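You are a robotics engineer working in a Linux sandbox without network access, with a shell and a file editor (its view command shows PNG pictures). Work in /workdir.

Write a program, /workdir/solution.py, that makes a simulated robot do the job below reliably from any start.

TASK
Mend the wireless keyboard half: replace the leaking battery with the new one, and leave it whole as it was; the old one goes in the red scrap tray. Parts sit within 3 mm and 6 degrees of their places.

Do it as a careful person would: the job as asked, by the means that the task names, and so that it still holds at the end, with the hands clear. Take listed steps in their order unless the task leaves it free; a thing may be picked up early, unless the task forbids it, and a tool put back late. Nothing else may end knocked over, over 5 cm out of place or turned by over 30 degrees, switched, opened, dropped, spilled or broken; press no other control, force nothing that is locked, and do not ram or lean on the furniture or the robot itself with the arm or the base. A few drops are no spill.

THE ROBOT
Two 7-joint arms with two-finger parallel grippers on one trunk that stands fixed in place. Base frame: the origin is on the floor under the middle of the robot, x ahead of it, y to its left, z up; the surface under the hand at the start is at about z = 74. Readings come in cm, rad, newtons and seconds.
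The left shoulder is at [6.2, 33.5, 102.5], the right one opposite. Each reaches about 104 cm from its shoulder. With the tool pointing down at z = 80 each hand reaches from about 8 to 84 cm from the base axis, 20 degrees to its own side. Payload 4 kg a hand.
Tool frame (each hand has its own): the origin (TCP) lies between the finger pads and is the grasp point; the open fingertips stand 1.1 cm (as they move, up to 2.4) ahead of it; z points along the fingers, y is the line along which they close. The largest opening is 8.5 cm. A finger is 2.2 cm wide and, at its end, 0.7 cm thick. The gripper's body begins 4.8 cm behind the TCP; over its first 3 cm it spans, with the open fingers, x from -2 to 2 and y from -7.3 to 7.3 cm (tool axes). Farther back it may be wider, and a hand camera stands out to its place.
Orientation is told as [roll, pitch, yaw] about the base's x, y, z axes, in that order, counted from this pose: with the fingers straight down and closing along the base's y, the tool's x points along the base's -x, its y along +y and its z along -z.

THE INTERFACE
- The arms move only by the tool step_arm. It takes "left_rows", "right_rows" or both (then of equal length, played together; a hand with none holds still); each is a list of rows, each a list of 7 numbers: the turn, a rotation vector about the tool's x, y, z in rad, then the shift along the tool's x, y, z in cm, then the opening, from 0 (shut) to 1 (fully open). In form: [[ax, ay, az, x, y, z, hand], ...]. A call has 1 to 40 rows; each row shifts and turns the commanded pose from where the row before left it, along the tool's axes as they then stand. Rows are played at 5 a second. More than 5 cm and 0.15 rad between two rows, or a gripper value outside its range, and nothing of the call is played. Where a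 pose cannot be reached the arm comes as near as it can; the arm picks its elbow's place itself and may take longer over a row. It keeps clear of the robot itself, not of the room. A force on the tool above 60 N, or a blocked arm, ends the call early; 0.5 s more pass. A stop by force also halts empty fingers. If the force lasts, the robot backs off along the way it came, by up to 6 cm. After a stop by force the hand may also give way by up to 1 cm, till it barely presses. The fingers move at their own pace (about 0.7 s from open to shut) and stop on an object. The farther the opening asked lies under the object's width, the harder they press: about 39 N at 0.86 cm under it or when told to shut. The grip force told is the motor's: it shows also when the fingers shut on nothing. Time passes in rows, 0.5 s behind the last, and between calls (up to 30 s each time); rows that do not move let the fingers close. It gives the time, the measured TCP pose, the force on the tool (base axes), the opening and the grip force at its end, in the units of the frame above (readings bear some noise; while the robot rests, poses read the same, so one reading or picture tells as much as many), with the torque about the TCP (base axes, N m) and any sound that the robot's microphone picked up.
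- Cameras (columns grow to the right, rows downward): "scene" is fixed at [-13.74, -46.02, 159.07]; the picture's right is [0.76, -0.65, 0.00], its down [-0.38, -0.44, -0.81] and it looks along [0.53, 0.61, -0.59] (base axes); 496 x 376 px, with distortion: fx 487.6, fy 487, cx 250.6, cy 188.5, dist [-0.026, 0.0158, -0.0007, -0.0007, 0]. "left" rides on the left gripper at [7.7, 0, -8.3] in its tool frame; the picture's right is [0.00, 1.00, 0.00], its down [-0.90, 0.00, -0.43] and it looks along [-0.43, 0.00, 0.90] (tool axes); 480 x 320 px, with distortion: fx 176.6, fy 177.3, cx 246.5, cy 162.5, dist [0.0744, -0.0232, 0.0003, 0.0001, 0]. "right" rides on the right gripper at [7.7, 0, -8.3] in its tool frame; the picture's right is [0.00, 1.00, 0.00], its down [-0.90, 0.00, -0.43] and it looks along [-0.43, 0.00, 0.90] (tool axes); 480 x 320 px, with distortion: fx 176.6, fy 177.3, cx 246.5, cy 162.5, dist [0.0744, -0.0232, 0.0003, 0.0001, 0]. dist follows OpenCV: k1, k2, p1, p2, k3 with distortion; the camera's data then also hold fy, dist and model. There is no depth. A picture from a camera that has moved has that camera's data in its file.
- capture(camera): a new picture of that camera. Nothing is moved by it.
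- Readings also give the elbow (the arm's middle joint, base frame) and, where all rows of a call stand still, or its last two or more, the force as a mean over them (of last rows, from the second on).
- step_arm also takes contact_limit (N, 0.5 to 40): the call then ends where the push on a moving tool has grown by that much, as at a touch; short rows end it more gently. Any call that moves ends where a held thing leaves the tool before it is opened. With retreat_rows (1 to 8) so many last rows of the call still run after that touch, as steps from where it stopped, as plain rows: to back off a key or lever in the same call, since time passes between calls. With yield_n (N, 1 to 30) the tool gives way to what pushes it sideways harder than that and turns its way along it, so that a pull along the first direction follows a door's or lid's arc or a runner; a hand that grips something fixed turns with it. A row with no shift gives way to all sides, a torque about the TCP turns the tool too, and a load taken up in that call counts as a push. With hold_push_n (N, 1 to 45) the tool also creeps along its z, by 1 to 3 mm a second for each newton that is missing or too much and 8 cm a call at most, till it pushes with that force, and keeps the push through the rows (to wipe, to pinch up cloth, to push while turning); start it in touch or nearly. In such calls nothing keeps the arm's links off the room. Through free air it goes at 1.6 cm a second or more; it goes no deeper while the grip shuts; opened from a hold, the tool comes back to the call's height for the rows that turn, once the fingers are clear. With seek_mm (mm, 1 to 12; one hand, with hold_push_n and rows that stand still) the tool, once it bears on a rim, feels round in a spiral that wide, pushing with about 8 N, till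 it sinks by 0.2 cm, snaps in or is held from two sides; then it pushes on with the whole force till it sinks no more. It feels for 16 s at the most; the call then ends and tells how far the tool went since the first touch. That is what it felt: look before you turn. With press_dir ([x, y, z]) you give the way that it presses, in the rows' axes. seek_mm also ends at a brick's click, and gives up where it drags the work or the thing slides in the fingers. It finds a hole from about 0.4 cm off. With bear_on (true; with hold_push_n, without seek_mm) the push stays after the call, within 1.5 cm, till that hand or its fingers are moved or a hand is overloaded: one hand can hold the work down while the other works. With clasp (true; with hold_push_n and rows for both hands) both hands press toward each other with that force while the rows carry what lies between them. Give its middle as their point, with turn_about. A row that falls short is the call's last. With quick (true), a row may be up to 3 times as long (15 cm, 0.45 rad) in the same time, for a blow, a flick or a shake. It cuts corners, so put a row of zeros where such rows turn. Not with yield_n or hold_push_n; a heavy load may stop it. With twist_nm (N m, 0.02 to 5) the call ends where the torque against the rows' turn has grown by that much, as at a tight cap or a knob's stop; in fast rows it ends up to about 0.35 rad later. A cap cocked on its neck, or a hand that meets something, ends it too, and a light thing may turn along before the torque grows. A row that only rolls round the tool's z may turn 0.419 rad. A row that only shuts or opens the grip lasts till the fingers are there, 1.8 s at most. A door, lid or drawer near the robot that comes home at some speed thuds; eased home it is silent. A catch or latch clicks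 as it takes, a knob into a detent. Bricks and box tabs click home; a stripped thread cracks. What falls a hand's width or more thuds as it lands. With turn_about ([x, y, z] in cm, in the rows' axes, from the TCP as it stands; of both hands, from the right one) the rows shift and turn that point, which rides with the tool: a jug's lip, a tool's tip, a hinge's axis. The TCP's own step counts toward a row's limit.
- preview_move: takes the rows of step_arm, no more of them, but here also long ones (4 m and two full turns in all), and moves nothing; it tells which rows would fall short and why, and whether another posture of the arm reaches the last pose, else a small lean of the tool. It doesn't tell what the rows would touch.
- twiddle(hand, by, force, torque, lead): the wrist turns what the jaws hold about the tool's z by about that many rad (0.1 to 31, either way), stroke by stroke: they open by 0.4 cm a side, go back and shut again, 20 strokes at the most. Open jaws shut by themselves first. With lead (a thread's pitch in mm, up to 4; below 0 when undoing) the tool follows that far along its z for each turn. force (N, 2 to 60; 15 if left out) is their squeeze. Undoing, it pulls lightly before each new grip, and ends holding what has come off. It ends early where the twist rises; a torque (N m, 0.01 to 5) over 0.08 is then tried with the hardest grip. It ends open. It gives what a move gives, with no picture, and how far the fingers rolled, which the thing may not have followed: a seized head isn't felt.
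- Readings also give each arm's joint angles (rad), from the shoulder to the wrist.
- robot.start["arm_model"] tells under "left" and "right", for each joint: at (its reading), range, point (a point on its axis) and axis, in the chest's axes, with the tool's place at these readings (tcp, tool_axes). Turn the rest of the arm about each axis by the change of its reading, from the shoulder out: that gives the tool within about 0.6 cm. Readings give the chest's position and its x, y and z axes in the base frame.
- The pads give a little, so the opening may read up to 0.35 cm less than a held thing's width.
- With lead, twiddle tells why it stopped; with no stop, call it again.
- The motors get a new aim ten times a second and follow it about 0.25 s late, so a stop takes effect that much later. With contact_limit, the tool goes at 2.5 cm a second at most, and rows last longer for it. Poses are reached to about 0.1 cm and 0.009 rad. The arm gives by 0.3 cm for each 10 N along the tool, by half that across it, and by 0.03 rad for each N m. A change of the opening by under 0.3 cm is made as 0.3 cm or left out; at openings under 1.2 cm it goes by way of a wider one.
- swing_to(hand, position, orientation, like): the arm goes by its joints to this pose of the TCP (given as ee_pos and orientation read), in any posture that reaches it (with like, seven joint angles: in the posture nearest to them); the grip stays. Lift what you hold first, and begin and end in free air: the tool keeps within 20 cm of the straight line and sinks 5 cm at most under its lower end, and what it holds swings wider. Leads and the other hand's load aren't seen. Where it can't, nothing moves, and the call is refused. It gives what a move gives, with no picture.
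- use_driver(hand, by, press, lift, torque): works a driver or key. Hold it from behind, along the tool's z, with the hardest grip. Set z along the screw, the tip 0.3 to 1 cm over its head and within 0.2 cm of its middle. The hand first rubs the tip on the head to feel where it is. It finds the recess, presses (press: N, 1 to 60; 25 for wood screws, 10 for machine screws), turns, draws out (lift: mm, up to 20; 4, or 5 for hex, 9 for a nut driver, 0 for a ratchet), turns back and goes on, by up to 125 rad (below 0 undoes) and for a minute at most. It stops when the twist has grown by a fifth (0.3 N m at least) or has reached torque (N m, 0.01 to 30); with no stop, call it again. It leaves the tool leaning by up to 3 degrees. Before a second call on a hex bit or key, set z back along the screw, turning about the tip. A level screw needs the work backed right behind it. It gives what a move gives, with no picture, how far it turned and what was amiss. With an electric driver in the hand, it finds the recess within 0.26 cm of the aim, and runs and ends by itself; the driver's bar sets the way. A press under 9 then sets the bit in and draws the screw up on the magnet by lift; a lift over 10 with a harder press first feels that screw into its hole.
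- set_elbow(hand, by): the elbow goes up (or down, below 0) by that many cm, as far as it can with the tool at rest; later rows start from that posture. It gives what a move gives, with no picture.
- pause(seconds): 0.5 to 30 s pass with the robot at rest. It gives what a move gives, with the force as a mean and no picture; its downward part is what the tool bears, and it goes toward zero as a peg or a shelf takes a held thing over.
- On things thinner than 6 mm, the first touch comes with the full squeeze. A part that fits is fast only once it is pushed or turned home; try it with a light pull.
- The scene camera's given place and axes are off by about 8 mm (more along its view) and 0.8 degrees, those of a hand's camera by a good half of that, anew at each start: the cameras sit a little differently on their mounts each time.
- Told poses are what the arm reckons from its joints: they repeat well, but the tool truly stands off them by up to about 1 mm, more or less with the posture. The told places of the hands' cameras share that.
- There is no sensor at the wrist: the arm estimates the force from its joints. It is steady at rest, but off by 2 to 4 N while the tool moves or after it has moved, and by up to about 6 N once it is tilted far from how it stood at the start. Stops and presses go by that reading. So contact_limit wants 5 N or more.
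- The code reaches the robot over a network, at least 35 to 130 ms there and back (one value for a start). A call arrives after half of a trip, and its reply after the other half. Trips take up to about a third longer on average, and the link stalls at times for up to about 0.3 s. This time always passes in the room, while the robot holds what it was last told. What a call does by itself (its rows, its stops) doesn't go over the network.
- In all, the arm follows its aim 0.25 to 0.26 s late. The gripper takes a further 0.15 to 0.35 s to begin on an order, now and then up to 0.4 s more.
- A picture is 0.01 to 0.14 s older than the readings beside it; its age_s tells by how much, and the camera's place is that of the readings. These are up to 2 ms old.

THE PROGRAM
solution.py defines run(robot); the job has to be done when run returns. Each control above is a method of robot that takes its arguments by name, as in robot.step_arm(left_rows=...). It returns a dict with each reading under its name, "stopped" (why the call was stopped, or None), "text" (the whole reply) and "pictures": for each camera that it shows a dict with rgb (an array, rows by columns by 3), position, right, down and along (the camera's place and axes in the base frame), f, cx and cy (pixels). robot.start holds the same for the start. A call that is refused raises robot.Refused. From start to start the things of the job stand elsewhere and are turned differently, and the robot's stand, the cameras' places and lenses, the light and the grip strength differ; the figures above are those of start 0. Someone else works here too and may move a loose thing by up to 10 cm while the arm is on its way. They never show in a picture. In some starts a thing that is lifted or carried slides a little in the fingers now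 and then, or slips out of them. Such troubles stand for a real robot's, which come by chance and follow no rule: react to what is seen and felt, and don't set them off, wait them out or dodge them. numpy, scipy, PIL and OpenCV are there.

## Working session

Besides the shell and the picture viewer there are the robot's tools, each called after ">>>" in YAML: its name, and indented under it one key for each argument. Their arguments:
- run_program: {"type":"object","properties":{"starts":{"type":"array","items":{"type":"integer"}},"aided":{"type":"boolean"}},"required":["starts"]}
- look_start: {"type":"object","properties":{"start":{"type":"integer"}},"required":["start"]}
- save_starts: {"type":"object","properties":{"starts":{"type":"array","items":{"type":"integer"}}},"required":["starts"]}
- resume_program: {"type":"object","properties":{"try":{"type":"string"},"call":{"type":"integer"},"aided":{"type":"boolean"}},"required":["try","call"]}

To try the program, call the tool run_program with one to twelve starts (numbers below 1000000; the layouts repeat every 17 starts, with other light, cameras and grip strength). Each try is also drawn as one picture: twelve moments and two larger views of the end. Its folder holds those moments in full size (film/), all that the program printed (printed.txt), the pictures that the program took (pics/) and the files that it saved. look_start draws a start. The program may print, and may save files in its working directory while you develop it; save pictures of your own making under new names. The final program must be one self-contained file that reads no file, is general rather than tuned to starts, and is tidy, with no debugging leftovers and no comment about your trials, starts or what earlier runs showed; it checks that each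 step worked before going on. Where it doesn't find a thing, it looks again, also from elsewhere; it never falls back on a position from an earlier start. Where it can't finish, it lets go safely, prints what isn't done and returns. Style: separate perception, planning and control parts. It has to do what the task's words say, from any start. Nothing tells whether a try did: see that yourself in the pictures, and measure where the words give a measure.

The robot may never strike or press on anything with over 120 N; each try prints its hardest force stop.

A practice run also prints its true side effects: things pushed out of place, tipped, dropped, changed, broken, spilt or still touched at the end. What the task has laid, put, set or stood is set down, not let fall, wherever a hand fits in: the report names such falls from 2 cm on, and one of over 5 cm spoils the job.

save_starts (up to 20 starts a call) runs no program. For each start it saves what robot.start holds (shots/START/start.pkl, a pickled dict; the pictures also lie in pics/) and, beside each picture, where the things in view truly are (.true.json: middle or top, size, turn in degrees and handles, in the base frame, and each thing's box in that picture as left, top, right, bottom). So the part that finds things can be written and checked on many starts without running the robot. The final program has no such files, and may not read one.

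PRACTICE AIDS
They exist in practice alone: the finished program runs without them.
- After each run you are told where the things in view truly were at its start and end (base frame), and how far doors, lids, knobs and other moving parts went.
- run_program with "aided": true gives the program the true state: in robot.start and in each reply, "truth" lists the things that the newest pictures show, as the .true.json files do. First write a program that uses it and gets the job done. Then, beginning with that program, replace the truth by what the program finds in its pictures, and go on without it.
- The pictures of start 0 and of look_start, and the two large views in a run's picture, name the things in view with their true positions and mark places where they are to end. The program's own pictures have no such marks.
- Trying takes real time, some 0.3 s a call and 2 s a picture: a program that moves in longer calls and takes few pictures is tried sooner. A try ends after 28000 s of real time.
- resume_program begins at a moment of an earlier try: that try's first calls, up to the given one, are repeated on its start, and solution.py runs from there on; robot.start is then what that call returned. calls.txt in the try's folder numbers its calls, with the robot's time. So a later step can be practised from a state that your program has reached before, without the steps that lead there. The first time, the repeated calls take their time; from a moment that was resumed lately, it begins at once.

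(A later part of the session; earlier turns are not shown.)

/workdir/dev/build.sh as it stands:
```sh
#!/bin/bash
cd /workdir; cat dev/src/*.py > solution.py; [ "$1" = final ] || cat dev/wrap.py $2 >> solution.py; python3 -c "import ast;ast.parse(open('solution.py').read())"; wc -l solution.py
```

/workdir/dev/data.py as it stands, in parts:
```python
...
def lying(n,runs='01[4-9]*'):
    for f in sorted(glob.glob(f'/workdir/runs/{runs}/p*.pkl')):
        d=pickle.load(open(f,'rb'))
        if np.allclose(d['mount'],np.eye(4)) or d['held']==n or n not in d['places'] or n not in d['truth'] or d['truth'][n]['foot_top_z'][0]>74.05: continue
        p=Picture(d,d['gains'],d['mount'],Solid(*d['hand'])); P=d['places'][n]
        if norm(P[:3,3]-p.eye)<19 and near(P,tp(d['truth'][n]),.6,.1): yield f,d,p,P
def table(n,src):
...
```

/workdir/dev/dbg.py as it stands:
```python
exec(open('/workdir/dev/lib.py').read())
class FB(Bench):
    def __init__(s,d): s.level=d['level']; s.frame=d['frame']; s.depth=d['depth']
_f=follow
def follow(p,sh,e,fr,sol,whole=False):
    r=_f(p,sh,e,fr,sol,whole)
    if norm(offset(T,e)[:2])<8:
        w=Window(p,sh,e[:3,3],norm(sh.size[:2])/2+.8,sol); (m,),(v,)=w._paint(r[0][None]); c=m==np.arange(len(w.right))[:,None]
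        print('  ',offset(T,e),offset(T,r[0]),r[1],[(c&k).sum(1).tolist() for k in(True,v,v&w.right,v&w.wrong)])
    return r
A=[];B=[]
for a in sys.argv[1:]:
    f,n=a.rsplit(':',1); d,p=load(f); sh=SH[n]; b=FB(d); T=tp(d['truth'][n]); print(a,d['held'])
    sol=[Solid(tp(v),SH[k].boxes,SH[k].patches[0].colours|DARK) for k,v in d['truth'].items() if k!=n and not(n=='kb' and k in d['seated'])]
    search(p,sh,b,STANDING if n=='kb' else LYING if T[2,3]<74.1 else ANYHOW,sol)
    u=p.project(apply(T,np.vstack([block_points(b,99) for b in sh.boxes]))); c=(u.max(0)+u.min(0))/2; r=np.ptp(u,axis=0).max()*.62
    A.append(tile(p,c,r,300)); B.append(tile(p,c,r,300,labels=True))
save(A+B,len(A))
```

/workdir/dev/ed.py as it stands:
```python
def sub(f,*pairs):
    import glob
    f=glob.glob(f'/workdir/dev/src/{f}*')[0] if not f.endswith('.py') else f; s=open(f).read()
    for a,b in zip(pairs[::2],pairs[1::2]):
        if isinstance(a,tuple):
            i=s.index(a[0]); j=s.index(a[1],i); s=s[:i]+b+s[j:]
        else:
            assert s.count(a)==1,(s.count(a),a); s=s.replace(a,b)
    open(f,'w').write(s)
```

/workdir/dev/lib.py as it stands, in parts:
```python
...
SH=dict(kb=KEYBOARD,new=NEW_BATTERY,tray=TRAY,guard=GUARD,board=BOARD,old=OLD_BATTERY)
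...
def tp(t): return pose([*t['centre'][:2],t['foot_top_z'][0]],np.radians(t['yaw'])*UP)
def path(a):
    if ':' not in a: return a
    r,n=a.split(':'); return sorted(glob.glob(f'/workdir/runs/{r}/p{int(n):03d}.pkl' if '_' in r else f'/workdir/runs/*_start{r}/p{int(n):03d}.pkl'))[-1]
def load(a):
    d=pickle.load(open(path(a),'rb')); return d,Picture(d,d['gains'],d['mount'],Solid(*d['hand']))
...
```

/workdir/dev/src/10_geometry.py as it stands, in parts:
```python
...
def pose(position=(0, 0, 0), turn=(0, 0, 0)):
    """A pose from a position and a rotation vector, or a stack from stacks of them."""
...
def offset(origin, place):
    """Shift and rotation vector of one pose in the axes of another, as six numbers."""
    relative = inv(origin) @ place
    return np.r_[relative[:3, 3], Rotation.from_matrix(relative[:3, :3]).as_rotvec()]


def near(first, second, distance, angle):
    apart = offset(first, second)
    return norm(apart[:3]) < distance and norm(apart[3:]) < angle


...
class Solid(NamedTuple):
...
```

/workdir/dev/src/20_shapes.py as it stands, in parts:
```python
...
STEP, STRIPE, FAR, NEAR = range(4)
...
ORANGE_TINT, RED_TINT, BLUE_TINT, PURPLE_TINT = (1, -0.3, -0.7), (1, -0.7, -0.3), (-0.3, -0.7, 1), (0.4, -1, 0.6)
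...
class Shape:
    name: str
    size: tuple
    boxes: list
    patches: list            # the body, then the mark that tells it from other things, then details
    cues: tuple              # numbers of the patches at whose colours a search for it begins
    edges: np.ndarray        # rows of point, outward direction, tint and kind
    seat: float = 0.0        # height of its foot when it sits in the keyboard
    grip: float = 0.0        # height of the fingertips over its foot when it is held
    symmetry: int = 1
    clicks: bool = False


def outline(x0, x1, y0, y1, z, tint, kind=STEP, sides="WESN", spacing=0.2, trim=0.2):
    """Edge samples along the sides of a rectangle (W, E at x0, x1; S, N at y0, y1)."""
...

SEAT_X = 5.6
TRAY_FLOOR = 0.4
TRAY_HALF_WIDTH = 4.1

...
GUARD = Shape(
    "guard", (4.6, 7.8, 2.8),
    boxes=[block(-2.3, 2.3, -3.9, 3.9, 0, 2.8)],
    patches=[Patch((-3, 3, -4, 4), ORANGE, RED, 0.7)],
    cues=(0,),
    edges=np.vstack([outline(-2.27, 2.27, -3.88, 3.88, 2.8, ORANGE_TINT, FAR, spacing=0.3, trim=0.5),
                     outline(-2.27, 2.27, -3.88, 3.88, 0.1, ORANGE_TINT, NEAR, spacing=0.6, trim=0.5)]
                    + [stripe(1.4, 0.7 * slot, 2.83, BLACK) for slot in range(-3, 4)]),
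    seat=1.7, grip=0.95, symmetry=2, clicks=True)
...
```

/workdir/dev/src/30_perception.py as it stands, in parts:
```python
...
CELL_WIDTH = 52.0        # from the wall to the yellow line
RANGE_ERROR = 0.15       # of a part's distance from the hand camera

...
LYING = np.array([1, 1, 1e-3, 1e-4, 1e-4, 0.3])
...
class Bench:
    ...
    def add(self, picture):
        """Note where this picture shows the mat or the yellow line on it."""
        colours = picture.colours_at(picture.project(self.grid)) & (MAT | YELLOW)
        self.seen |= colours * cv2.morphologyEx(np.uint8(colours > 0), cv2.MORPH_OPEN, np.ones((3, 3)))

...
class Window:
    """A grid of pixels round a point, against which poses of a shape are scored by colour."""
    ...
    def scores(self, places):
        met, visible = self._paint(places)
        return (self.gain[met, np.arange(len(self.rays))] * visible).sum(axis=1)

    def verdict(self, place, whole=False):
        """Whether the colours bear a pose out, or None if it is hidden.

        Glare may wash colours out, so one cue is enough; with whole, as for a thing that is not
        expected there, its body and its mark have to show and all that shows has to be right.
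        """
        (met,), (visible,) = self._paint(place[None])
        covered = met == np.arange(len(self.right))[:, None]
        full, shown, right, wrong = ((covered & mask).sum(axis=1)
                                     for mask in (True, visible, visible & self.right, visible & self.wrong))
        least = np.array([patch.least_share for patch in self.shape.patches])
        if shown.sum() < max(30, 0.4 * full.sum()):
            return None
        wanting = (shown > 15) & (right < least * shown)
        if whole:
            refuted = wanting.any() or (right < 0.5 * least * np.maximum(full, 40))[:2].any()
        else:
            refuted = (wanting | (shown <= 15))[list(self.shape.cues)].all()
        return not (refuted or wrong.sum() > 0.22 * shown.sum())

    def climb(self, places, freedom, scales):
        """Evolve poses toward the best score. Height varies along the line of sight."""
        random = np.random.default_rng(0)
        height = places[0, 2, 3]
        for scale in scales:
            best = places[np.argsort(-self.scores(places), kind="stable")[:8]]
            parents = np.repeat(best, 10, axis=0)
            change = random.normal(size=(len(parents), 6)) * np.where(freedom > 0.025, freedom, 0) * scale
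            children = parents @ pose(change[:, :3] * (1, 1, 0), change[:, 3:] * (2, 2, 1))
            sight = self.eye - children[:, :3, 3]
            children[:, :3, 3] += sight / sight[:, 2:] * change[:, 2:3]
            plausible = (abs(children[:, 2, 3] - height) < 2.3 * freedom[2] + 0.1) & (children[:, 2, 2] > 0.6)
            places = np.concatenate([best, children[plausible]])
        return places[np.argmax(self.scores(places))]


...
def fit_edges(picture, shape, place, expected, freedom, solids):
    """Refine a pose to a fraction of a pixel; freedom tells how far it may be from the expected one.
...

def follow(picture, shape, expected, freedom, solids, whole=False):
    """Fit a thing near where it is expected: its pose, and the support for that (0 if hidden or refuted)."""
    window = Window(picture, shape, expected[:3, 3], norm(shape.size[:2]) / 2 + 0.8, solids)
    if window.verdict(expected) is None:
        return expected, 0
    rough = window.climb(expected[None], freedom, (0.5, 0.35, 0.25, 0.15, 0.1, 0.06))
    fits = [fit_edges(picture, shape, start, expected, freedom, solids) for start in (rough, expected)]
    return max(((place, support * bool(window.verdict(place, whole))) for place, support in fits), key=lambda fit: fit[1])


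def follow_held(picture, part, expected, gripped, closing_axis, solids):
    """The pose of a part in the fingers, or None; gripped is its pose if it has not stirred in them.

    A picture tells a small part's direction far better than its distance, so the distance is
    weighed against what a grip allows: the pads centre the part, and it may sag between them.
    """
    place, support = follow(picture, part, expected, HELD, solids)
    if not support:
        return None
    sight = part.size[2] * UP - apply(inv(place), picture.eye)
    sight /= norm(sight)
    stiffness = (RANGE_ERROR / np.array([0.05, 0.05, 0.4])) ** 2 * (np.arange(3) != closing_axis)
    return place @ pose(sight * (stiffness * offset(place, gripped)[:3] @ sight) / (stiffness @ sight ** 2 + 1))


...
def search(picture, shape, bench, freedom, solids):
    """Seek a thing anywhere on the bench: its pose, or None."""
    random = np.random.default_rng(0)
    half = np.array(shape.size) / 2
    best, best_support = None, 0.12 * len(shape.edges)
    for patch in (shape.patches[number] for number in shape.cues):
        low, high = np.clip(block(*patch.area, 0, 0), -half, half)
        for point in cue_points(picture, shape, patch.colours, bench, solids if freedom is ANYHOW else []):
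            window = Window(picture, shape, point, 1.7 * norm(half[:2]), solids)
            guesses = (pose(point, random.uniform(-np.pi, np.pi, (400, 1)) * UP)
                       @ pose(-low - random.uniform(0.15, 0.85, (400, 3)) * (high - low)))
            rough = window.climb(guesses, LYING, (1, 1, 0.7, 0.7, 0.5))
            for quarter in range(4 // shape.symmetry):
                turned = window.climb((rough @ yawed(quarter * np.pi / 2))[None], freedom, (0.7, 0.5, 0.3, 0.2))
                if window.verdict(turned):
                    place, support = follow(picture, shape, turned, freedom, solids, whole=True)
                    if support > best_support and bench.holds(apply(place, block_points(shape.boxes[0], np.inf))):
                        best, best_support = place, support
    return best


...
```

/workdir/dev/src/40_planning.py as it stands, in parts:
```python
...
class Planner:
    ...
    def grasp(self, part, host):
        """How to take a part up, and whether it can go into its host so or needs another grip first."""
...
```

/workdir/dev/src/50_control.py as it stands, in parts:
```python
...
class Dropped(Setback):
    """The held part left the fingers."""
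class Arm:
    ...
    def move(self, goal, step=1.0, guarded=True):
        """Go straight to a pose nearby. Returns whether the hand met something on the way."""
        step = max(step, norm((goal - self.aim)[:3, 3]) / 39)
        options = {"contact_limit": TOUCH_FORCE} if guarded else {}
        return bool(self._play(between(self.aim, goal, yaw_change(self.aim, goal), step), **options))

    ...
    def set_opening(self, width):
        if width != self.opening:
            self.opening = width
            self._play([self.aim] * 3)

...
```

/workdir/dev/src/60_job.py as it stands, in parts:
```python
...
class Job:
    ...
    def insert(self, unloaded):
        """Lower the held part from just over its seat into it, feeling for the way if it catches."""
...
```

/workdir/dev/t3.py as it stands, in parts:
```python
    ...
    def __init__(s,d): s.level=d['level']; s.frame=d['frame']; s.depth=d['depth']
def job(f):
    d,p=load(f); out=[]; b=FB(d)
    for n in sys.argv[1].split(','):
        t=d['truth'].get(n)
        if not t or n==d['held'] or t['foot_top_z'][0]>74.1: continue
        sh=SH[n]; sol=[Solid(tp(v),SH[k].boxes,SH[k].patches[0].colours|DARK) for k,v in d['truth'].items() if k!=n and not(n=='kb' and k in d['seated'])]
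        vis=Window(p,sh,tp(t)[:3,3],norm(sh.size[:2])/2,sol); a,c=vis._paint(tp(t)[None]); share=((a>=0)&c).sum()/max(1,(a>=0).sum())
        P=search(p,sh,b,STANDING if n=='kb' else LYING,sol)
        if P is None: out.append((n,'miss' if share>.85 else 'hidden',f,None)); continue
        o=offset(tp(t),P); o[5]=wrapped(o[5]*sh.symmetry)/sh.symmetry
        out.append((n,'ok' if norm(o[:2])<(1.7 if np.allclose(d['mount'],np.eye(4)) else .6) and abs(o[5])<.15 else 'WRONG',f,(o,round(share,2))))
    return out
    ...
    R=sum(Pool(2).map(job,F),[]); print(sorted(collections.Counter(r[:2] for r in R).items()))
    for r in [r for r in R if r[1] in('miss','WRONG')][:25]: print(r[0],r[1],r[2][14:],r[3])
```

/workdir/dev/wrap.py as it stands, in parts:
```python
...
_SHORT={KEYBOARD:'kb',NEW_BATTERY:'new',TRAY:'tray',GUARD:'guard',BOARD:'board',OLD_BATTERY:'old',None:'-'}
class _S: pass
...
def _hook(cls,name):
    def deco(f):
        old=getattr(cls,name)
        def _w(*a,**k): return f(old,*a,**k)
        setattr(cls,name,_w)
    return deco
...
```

```bash
cd /workdir/dev && export OMP_NUM_THREADS=1 OPENBLAS_NUM_THREADS=1 && sed -i 's/offset(T,r\[0\]),r\[1\],/offset(T,r[0]),round(r[1]),/' dbg.py && python3 dbg.py 015_start1:40:guard 016_start0:169:guard 015_start1:40:kb 016_start0:128:kb 016_start15:55:board | sed 's/  */ /g; s/, / /g' | cut -c1-170
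```

```text
015_start1:40:guard -
 [ 0.3 -0.67 0.07 0. 0. 3.14] [ 0.27 -0.71 0.07 0. 0. 3.13] 96 [[654] [572] [568] [4]]
 [-1.19 0.43 0.07 0. 0. -1.39] [-1.31 -0.18 0.07 -0. 0. -1.58] 16 [[815] [471] [469] [2]]
 [ 0.26 -0.46 0.07 0. 0. 0.01] [ 0.28 -0.71 0.07 -0. 0. -0.01] 95 [[659] [570] [565] [5]]
 [-1.27 0.68 0.07 0. 0. 1.56] [-1.3 0.98 0.07 0. -0. 1.57] 22 [[821] [457] [448] [9]]
016_start0:169:guard board
 [-0.03 -1.13 0.01 -0. -0. -3.09] [-0.15 -0.77 0.01 -0. 0. 3.14] 46 [[673] [473] [455] [12]]
 [ 0.45 0.67 0.01 0. 0. -1.52] [ 0.45 0.81 0.01 0. 0. -1.58] 15 [[790] [426] [400] [21]]
 [-1.07 0.4 0.01 0. 0. -1.5 ] [-0.95 0.82 0.01 0. 0. -1.57] 14 [[826] [440] [414] [21]]
 [-0.31 -0.82 0.01 0. 0. -0.06] [-0.14 -0.77 0.01 0. -0. -0. ] 53 [[661] [460] [442] [12]]
 [0.01 0.54 0.01 0. 0. 1.57] [-0.02 0.82 0.01 0. -0. 1.57] 14 [[822] [455] [420] [23]]
 [-0.16 -1.12 0.01 0. 0. 3.13] [-0.15 -0.77 0.01 0. 0. 3.14] 48 [[669] [459] [441] [11]]
015_start1:40:kb -
 [ 0.3 -0.09 0.06 0. 0. -0.01] [ 0.15 0.06 0.11 -0. 0. 0. ] 0 [[462 30 82] [434 0 82] [381 0 44] [17 0 0]]
 [-0.23 -3.54 -0.94 0. 0. 1.32] [ 1.13 -3.62 0.07 0. 0.01 1.35] 0 [[500 42 138] [286 42 138] [207 0 39] [18 29 0]]
 [ 0.27 -0.14 -0.26 0. 0. 3.12] [ 0.15 0.05 0.1 -0. -0. -3.14] 0 [[425 69 97] [369 69 93] [294 0 5] [25 2 2]]
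 [ 0.21 -1.74 -0.58 0. 0. -1.08] [ 0.56 -1.8 -0.32 -0.01 0.01 -1.06] 9 [[527 39 62] [454 24 28] [314 3 19] [97 0 2]]
 [ 0.05 -0.12 0.07 0. 0. 0.03] [ 0.14 0.06 0.11 -0. 0. 0. ] 0 [[469 31 76] [435 0 76] [375 0 40] [18 0 0]]
 [-0.98 -3.7 -1.2 0. 0. 1.54] [-1.52 -3.68 -0.5 -0. 0.01 1.57] 0 [[512 51 143] [303 5 143] [258 0 14] [13 3 0]]
 [ 0.07 -0.17 -0.13 0. 0. 3.11] [ 0.15 0.05 0.1 -0. -0. -3.14] 0 [[413 69 96] [358 69 93] [280 0 5] [25 1 2]]
 [ 0.29 -2.09 -0.57 0. 0. -1.11] [ 0.11 -2.17 -0.59 0. -0.01 -0.65] 12 [[522 32 65] [436 9 46] [346 3 26] [51 0 1]]
 [-1.3 -3.32 1.31 0. 0. -1.51] [-1.1 -3.11 2.25 0. -0. -1.57] 0 [[593 53 70] [437 38 1] [359 0 1] [17 0 0]]
 [-1.33 -1.52 0.34 0. 0. 0.15] [ 0.14 0.07 0.13 0. -0. 0. ] 0 [[519 31 91] [489 0 91] [428 0 43] [24 0 0]]
 [-3.21 -3.72 0.33 0. 0. 1.55] [-2.53 -3.32 0.74 0.02 -0.03 1.58] 0 [[497 49 154] [293 1 154] [240 1 14] [14 0 0]]
 [-4.52 -2.89 0.84 -0. -0. -2.65] [-4.97 -2.99 1.82 0.02 0.01 -2.35] 0 [[532 74 69] [366 74 20] [285 0 9] [42 0 0]]
 [-0.05 -1.81 0.67 0. 0. -0.48] [-0.42 -1.55 -0.3 -0.01 -0.01 -0.25] 0 [[466 29 67] [412 1 66] [343 0 34] [30 0 0]]
 [0.15 0.71 0.72 0. 0. 0.7 ] [ 0.11 -0.07 0.12 0. 0.01 0.34] 0 [[365 25 75] [318 0 75] [242 0 23] [47 0 0]]
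 [-2.09 -3.76 0.24 0. 0. 1.8 ] [-1.25 -3.16 1.68 0.03 0. 1.57] 0 [[560 54 183] [319 8 183] [258 0 12] [15 7 0]]
 [ 0.03 -0.49 0.08 -0. -0. -2.88] [ 0.15 0.05 0.1 -0. -0. -3.14] 0 [[413 71 98] [354 71 94] [279 0 7] [24 2 2]]
016_start0:128:kb board
 [ 0.05 -0.37 -0.09 0. 0. -0.02] [-0.04 -0.05 0.06 -0. -0. -0.01] 0 [[497 30 78] [429 1 14] [357 0 14] [20 0 0]]
 [-1.39 -3.45 -0.85 0. 0. 1.57] [-2.1 -3.62 0.06 0. 0. 1.56] 0 [[507 52 163] [279 1 163] [240 0 35] [2 0 0]]
 [ 0.45 -0.26 -0.19 0. 0. 3.1 ] [-0.03 -0.08 0.01 0. 0.01 3.13] 0 [[412 71 94] [260 68 93] [203 0 9] [4 0 1]]
 [ 0.07 -3.4 -0.48 0. 0. -1.51] [-0.27 -3.71 -0.28 -0. -0. -1.58] 27 [[517 52 58] [325 33 0] [255 2 0] [7 0 0]]
 [-0.26 -0.37 -0.24 0. 0. -0.02] [-0.04 -0.05 0.06 -0. -0. -0.01] 0 [[499 31 83] [446 0 19] [378 0 16] [18 0 0]]
 [-0.89 -3.77 -1.18 0. 0. 1.42] [-1.84 -3.75 -0.54 0. 0. 1.56] 0 [[513 49 156] [283 0 156] [234 0 41] [2 0 0]]
 [ 0.1 -0.41 -0.41 0. 0. 3.12] [-0.04 -0.05 0.04 0. -0. 3.13] 0 [[448 71 97] [289 69 95] [228 0 10] [7 0 1]]
 [-0.27 -1.92 -0.37 0. 0. -1.09] [ 0.7 -2.56 0.67 -0. 0. -0.7 ] 0 [[566 35 69] [371 5 22] [288 0 22] [28 0 0]]
016_start15:55:board -
 [ 0.19 -0.26 -0.03 0. 0. -0.04] [ 0.24 -0.19 -0.03 -0. 0. 0.01] 0 [[52 139 203 55] [52 139 203 55] [0 83 21 55] [0 0 1 0]]
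 [ 0.33 -0.22 -0.03 -0. -0. -3.05] [ 0.22 -0.18 -0.03 0. -0. -3.13] 0 [[92 89 229 39] [92 89 229 39] [69 0 20 39] [1 0 5 0]]
 [ 0.1 -0.23 -0.03 -0. -0. -3.11] [ 0.22 -0.18 -0.03 0. -0. -3.13] 0 [[92 89 229 39] [92 89 229 39] [62 0 18 39] [1 0 5 0]]
 [ 0.24 -0.2 -0.03 0. 0. -0.01] [ 0.24 -0.19 -0.03 -0. 0. 0.01] 0 [[41 144 215 50] [41 144 215 50] [0 89 22 50] [1 0 0 0]]
```

View /workdir/dev/m.png

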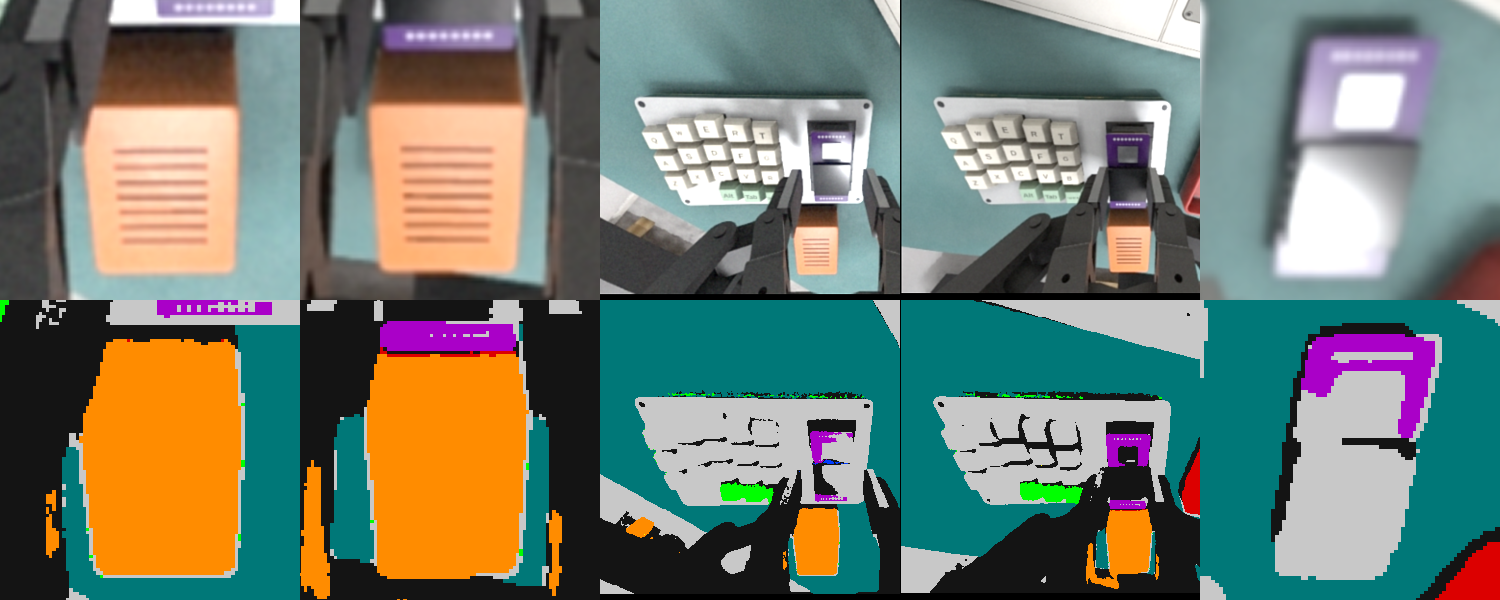

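```bash
cd /workdir/dev && export OMP_NUM_THREADS=1 OPENBLAS_NUM_THREADS=1 && cat > /tmp/e.py <<'E'
import sys,re; sys.path.insert(0,'/workdir/dev')
from ed import sub
sub('20','SEAT_X = 5.6\n','SEAT_X = 5.6\nSLOT_PITCH = 0.7\n','0.7 * slot','SLOT_PITCH * slot')
sub('30',('    def verdict','        (met,), (visible,)'),'''    def verdict(self, place, strict=False):
        """Whether the colours bear a pose out, or None if it is hidden.

        Glare may wash colours out, so unless the test is strict, one cue is enough.
        """
''',('        wanting = (shown','    def climb'),'''        plain, borne_out = shown > 15, right >= least * shown
        agrees = borne_out[plain].all() if strict else True
        return bool(agrees and (plain & borne_out)[list(self.shape.cues)].any() and wrong.sum() < 0.22 * shown.sum())

''',
'solids, whole=False)','solids, strict=False)','verdict(place, whole)','verdict(place, strict)','whole=True','strict=True',
'''    fits = [fit_edges(picture, shape, start, expected, freedom, solids) for start in (rough, expected)]
''','''    starts = [rough, expected] + [rough @ pose((0, slot * SLOT_PITCH, 0)) for slot in (-1, 1) if shape is GUARD]
    fits = [fit_edges(picture, shape, start, expected, freedom, solids) for start in starts]
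''','0.12 * len(shape.edges)','LEAST_SUPPORT * np.sum(shape.edges[:, 9] != NEAR)','if window.verdict(turned):','if window.verdict(turned):',
'RANGE_ERROR = 0.15 ','LEAST_SUPPORT = 0.0     # share of its edges that a thing has to show where it is not expected\nRANGE_ERROR = 0.15 ')
sub('20','    patches: list            # the body, then the mark that tells it from other things, then details\n','    patches: list            # the body first\n')
sub('t3.py',"        P=search(","        LOG.clear(); P=search(","def job(f):","LOG=[]; _f=follow\ndef follow(*a,**k):\n    r=_f(*a,**k); LOG.append(r); return r\ndef job(f):",
"f,(o,round(share,2))))","f,(o,round(share,2),round([s for q,s in LOG if q is P][0]/np.sum(sh.edges[:,9]!=NEAR),2))))",
"    for r in [r for r in R if r[1] in('miss','WRONG')][:25]: print(r[0],r[1],r[2][14:],r[3])","    for n in SH: print(n,np.array(sorted(r[3][2] for r in R if r[:2]==(n,'ok'))[:14]))\n    for r in [r for r in R if r[1] in('miss','WRONG')][:25]: print(r[0],r[1],r[2][14:],*(r[3] or ''))")
E
python3 /tmp/e.py; sed -i 's/whole/strict/g' dbg.py loc.py; cd ..;  time python3 dev/t3.py kb,new,guard,board,tray 3 '013*' '015*' '016_start0' '016_start15' | sed 's/  */ /g'
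```

```text
[(('board', 'hidden'), 10), (('board', 'miss'), 1), (('board', 'ok'), 9), (('guard', 'WRONG'), 5), (('guard', 'hidden'), 9), (('guard', 'ok'), 22), (('kb', 'WRONG'), 4), (('kb', 'hidden'), 5), (('kb', 'ok'), 69), (('new', 'WRONG'), 6), (('new', 'hidden'), 25), (('new', 'ok'), 23), (('tray', 'hidden'), 38), (('tray', 'ok'), 40)]
kb [0.19 0.23 0.27 0.31 0.32 0.32 0.34 0.38 0.38 0.39 0.39 0.4 0.4 0.4 ]
new [0.38 0.4 0.43 0.44 0.45 0.49 0.49 0.5 0.5 0.53 0.57 0.65 0.66 0.68]
tray [0.13 0.15 0.16 0.16 0.16 0.16 0.18 0.18 0.2 0.2 0.2 0.2 0.21 0.23]
guard [0.14 0.17 0.19 0.23 0.31 0.32 0.33 0.34 0.44 0.48 0.5 0.51 0.54 0.59]
board [0.31 0.5 0.52 0.54 0.59 0.61 0.74 0.79 0.85]
old []
new WRONG 013_start16/p024.pkl [ 30.01 -41.76 0.05 -0. -0. -0.81] 0.28 0.08
new WRONG 013_start2/p032.pkl [-12.5 -51.87 -0.05 0. 0. -1.72] 0.0 0.1
new WRONG 013_start5/p020.pkl [34.03 29.25 0.15 0. 0. -1.52] 0.0 0.05
kb WRONG 016_start0/p036.pkl [-0.01 -0.06 0.03 -0. 0. 3.13] 0.43 0.35
new WRONG 016_start0/p056.pkl [59.97 1.62 0.01 -0. 0. -1.36] 0.0 0.06
new WRONG 016_start0/p064.pkl [62.29 1.78 0.01 -0. -0. -0.93] 0.0 0.09
guard WRONG 016_start0/p099.pkl [-0.38 -0.31 0.01 0. -0. -0.19] 0.49 0.09
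guard WRONG 016_start0/p109.pkl [-0.17 0.67 0.01 0. 0. -0.01] 0.76 0.58
guard WRONG 016_start0/p171.pkl [-0.16 0.64 0.01 -0. 0. -0.01] 0.59 0.29
guard WRONG 016_start0/p192.pkl [-0.12 1.97 0.01 0. 0. -0.01] 0.63 0.27
guard WRONG 016_start0/p203.pkl [-0.13 2.01 0.01 0. -0. 0. ] 0.58 0.26
kb WRONG 016_start0/p223.pkl [-0.05 -0.03 0.05 -0. 0. 3.13] 0.45 0.42
new WRONG 016_start15/p030.pkl [-34.69 -45.75 -0.03 -0. 0. -2.16] 0.0 0.08
board miss 016_start15/p061.pkl
kb WRONG 016_start15/p073.pkl [ 0.28 -0.2 -0.02 -0. 0. -3.14] 0.43 0.4
kb WRONG 016_start15/p098.pkl [ 0.85 -0.99 0.61 -0. -0. 0.01] 0.45 0.27
real	2m44.406s
user	4m44.352s
sys	0m16.307s
```

```bash
cd /workdir/dev && export OMP_NUM_THREADS=1 OPENBLAS_NUM_THREADS=1 && cat > /tmp/e.py <<'E'
import sys,re; sys.path.insert(0,'/workdir/dev')
from ed import sub
sub('30','max(30, 0.4 * full.sum())','max(30, (0.6 if strict else 0.4) * full.sum())','LEAST_SUPPORT = 0.0 ','LEAST_SUPPORT = 0.17')
E
python3 /tmp/e.py; cat > /tmp/a.py <<'E'
exec(open('/workdir/dev/data.py').read())
table('tray',lying('tray'))
d,p=load('016_start0:109'); P=d['places']['guard']; sol=[Solid(v,SH[k].boxes) for k,v in d['places'].items() if k!='guard']; w=Window(p,GUARD,P[:3,3],5.3,sol)
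for y in (-.7,0,.7):
    F,s=fit_edges(p,GUARD,P@pose((0,y,0)),P,LYING,sol); print(offset(P,F),s,w.verdict(F),w.scores(F[None]))
E
python3 /tmp/a.py
```

```text
[-0.09 -0.58 -0.    0.    0.   -0.  ] 60.7243649334536 True [487.]
[-0.09  0.11 -0.    0.    0.   -0.  ] 71.15073652323113 True [483.8]
[-0.09  0.81 -0.    0.    0.   -0.  ] 71.1400588127429 True [444.8]
```

```bash
cd /workdir/dev && export OMP_NUM_THREADS=1 OPENBLAS_NUM_THREADS=1 && cat > /tmp/e.py <<'E'
import sys,re; sys.path.insert(0,'/workdir/dev')
from ed import sub
sub('30',('    return max(((place, support *','\n\ndef follow_held'),'''    fits = [(place, support) for place, support in fits if window.verdict(place, strict)]
    return max(fits, key=lambda fit: fit[1] * max(window.scores(fit[0][None])[0], 1), default=(expected, 0))
''')
sub('data.py',"near(P,tp(d['truth'][n]),.6,.1)","near(P,tp(d['truth'][n]),.6,9)")
E
python3 /tmp/e.py; cat > /tmp/a.py <<'E'
exec(open('/workdir/dev/data.py').read())
table('tray',lying('tray','01[45]*'))
E
python3 /tmp/a.py; python3 v.py 015_start1:63:tray 016_start15:65:tray 014_start5:9:tray
```

```text
tray 2 E 4.5 2.4 1.0 n 6 res -0.006 sd 0.009 slope 0.59±0.40 out -0.010 dz 0.01 trust 1.0
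tray 2 N 4.5 2.4 1.0 n 6 res -0.012 sd 0.017 slope 0.72±0.28 out -0.025 dz 0.02 trust 1.0
tray 2 S -4.5 2.4 1.0 n 5 res -0.006 sd 0.006 slope 0.15±0.13 out -0.002 dz -0.02 trust 1.0
tray 2 W -4.5 2.4 1.0 n 5 res -0.001 sd 0.003 slope 0.46±0.08 out -0.002 dz 0.00 trust 1.0
015_start1:63:tray 24.221640815418986 [0.31 0.15 0.06 0.13 0.07 0.05]
016_start15:65:tray 19.78953403414899 [ 0.19 -0.01  0.03  0.05  0.07  0.01]
014_start5:9:tray 0 [-0.61 -0.64  0.05 -1.19 -1.17 -0.5 ]
```

View /workdir/dev/m.png

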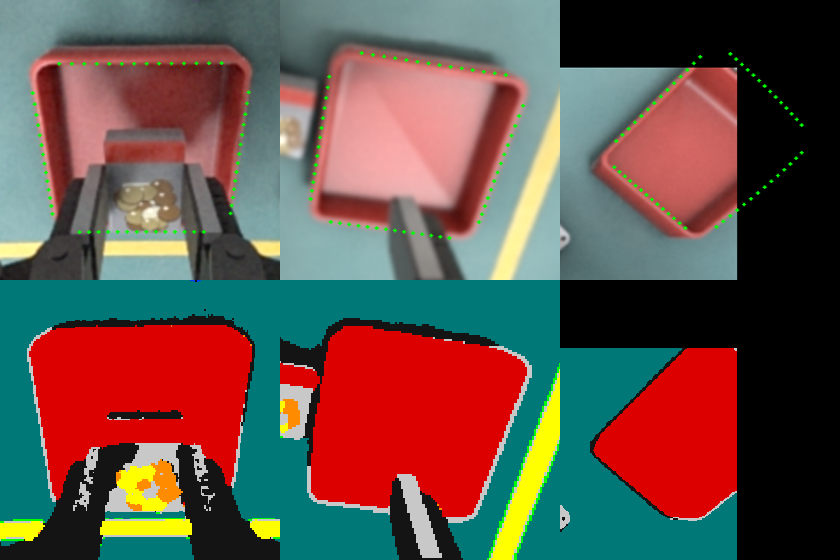

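```bash
cd /workdir/dev && export OMP_NUM_THREADS=1 OPENBLAS_NUM_THREADS=1 && cat > /tmp/e.py <<'E'
import sys,re; sys.path.insert(0,'/workdir/dev')
from ed import sub
sub('20','edges=np.array(outline(-4.5, 4.5, -4.5, 4.5, 2.4, RED_TINT, FAR, spacing=0.5, trim=1.0)),','''edges=np.vstack([outline(-4.5, 4.5, -4.5, 4.5, z, RED_TINT, kind, spacing=0.5, trim=1.0)
                     for z, kind in ((2.4, FAR), (0.1, NEAR))]),''')
E
python3 /tmp/e.py; cat > inject.py <<'E'

_dropped=set()
@_hook(Arm,'follow')
def _inj(old,s,poses):
    j=_S.job; key=(j.held,j.final)
    if s.load and key not in _dropped and len(poses)>1:
        _dropped.add(key); rng=np.random.default_rng(int(abs(s.tool[0,3])*1000)); a,b=s.aim,poses[min(len(poses),6)-1]; o=offset(a,b)*rng.uniform(.05,1)
        s.move(a@pose(o[:3],o[3:]),step=3,guarded=False); s.load=0; s.set_opening(j.grasp.opening); s.set_opening(0.0)
        raise Dropped('injected '+_SHORT[j.held])
    return old(s,poses)
E
cat > sum.sh <<'E'
#!/bin/bash
# short account of the tries of one run
for d in /workdir/runs/$1*; do echo "== ${d##*/} $(grep -c feel_in $d/log.txt) seeks $(grep -c 'insert/move' $d/log.txt) dips $(tail -1 $d/log.txt)"; grep -E "!!|SLID|CHECK.* False +(\[|False|True)" $d/log.txt | sed 's/ err \[.*SLID/ SLID/; s/  */ /g; s/, / /g' | cut -c1-${3:-125} | uniq -f2 | head -${2:-8}; done
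E
chmod +x sum.sh; ./build.sh
```

```text
1554 solution.py
```

>>> run_program:
  starts: [15]
  aided: true

```text
start 15: the program ran to its end; ended at 241 s after 184 calls; force stops 0; side effects: none; picture: runs/017_start15/film.png
truly, at the start (base frame, cm): wireless keyboard half middle [53.3, 26.2, 75.5], turned -65.0 degrees; new battery middle [48.6, 43.9, 74.5], turned 35.0 degrees; controller guard middle [55.6, 21.1, 77.1], turned -65.0 degrees; red scrap tray top [55.0, 5.0, 74.4], turned -90.0 degrees; red scrap tray middle [55.0, 5.0, 75.2], turned -90.0 degrees; macro pad board middle [46.8, -17.0, 76.4], turned -89.0 degrees; board rest middle [51.5, -17.0, 74.7], turned -90.0 degrees; four-key switch plate middle [56.2, -17.0, 75.7], turned -91.0 degrees; battery leaflet middle [73.7, 22.5, 87.3], turned -90.0 degrees
truly, at the end (base frame, cm): wireless keyboard half middle [53.3, 26.1, 75.5], turned -65.0 degrees; controller guard middle [55.7, 21.1, 77.1], turned -65.0 degrees; leaking battery middle [54.9, 5.1, 74.9], turned -90.0 degrees; red scrap tray top [55.0, 5.0, 74.4], turned -90.0 degrees; battery leaflet middle [73.7, 22.5, 87.3], turned -90.0 degrees; red scrap tray middle [55.0, 5.0, 75.2], turned -90.0 degrees; macro pad base middle [55.0, -37.5, 75.7], turned -90.0 degrees; macro pad leaflet middle [73.7, -35.5, 87.3], turned -90.0 degrees; four-key switch plate middle [56.2, -17.0, 75.7], turned -91.0 degrees; macro pad board middle [46.8, -17.0, 76.4], turned -89.0 degrees; board rest middle [51.5, -17.0, 74.7], turned -90.0 degrees
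The battery is replaced and the keyboard is whole.
```

```bash
cd /workdir && dev/sum.sh 017 14
```

```text
== 017_start15 0 seeks 3 dips 184   241 END cpu 23
 71 106 !! MOVED guard [45.4 16.4 75.4] -65.0 -> [44.6 15.0 75.4] -64.0 0
 72 107 !! MOVED guard [44.6 15.0 75.4] -64.0 -> [41.2 9.9 75.4] -65.0 0
 89 130 CHECK new kb False [-20.21 0.2 -1.78 0.01 0.01 2.29] [-20.24 0.32 -1.7 0. 0. 2.29] False
113 163 hold new [ 0.27 -0.02 0.03 -0.18 -1.37 0.92] SLID
```

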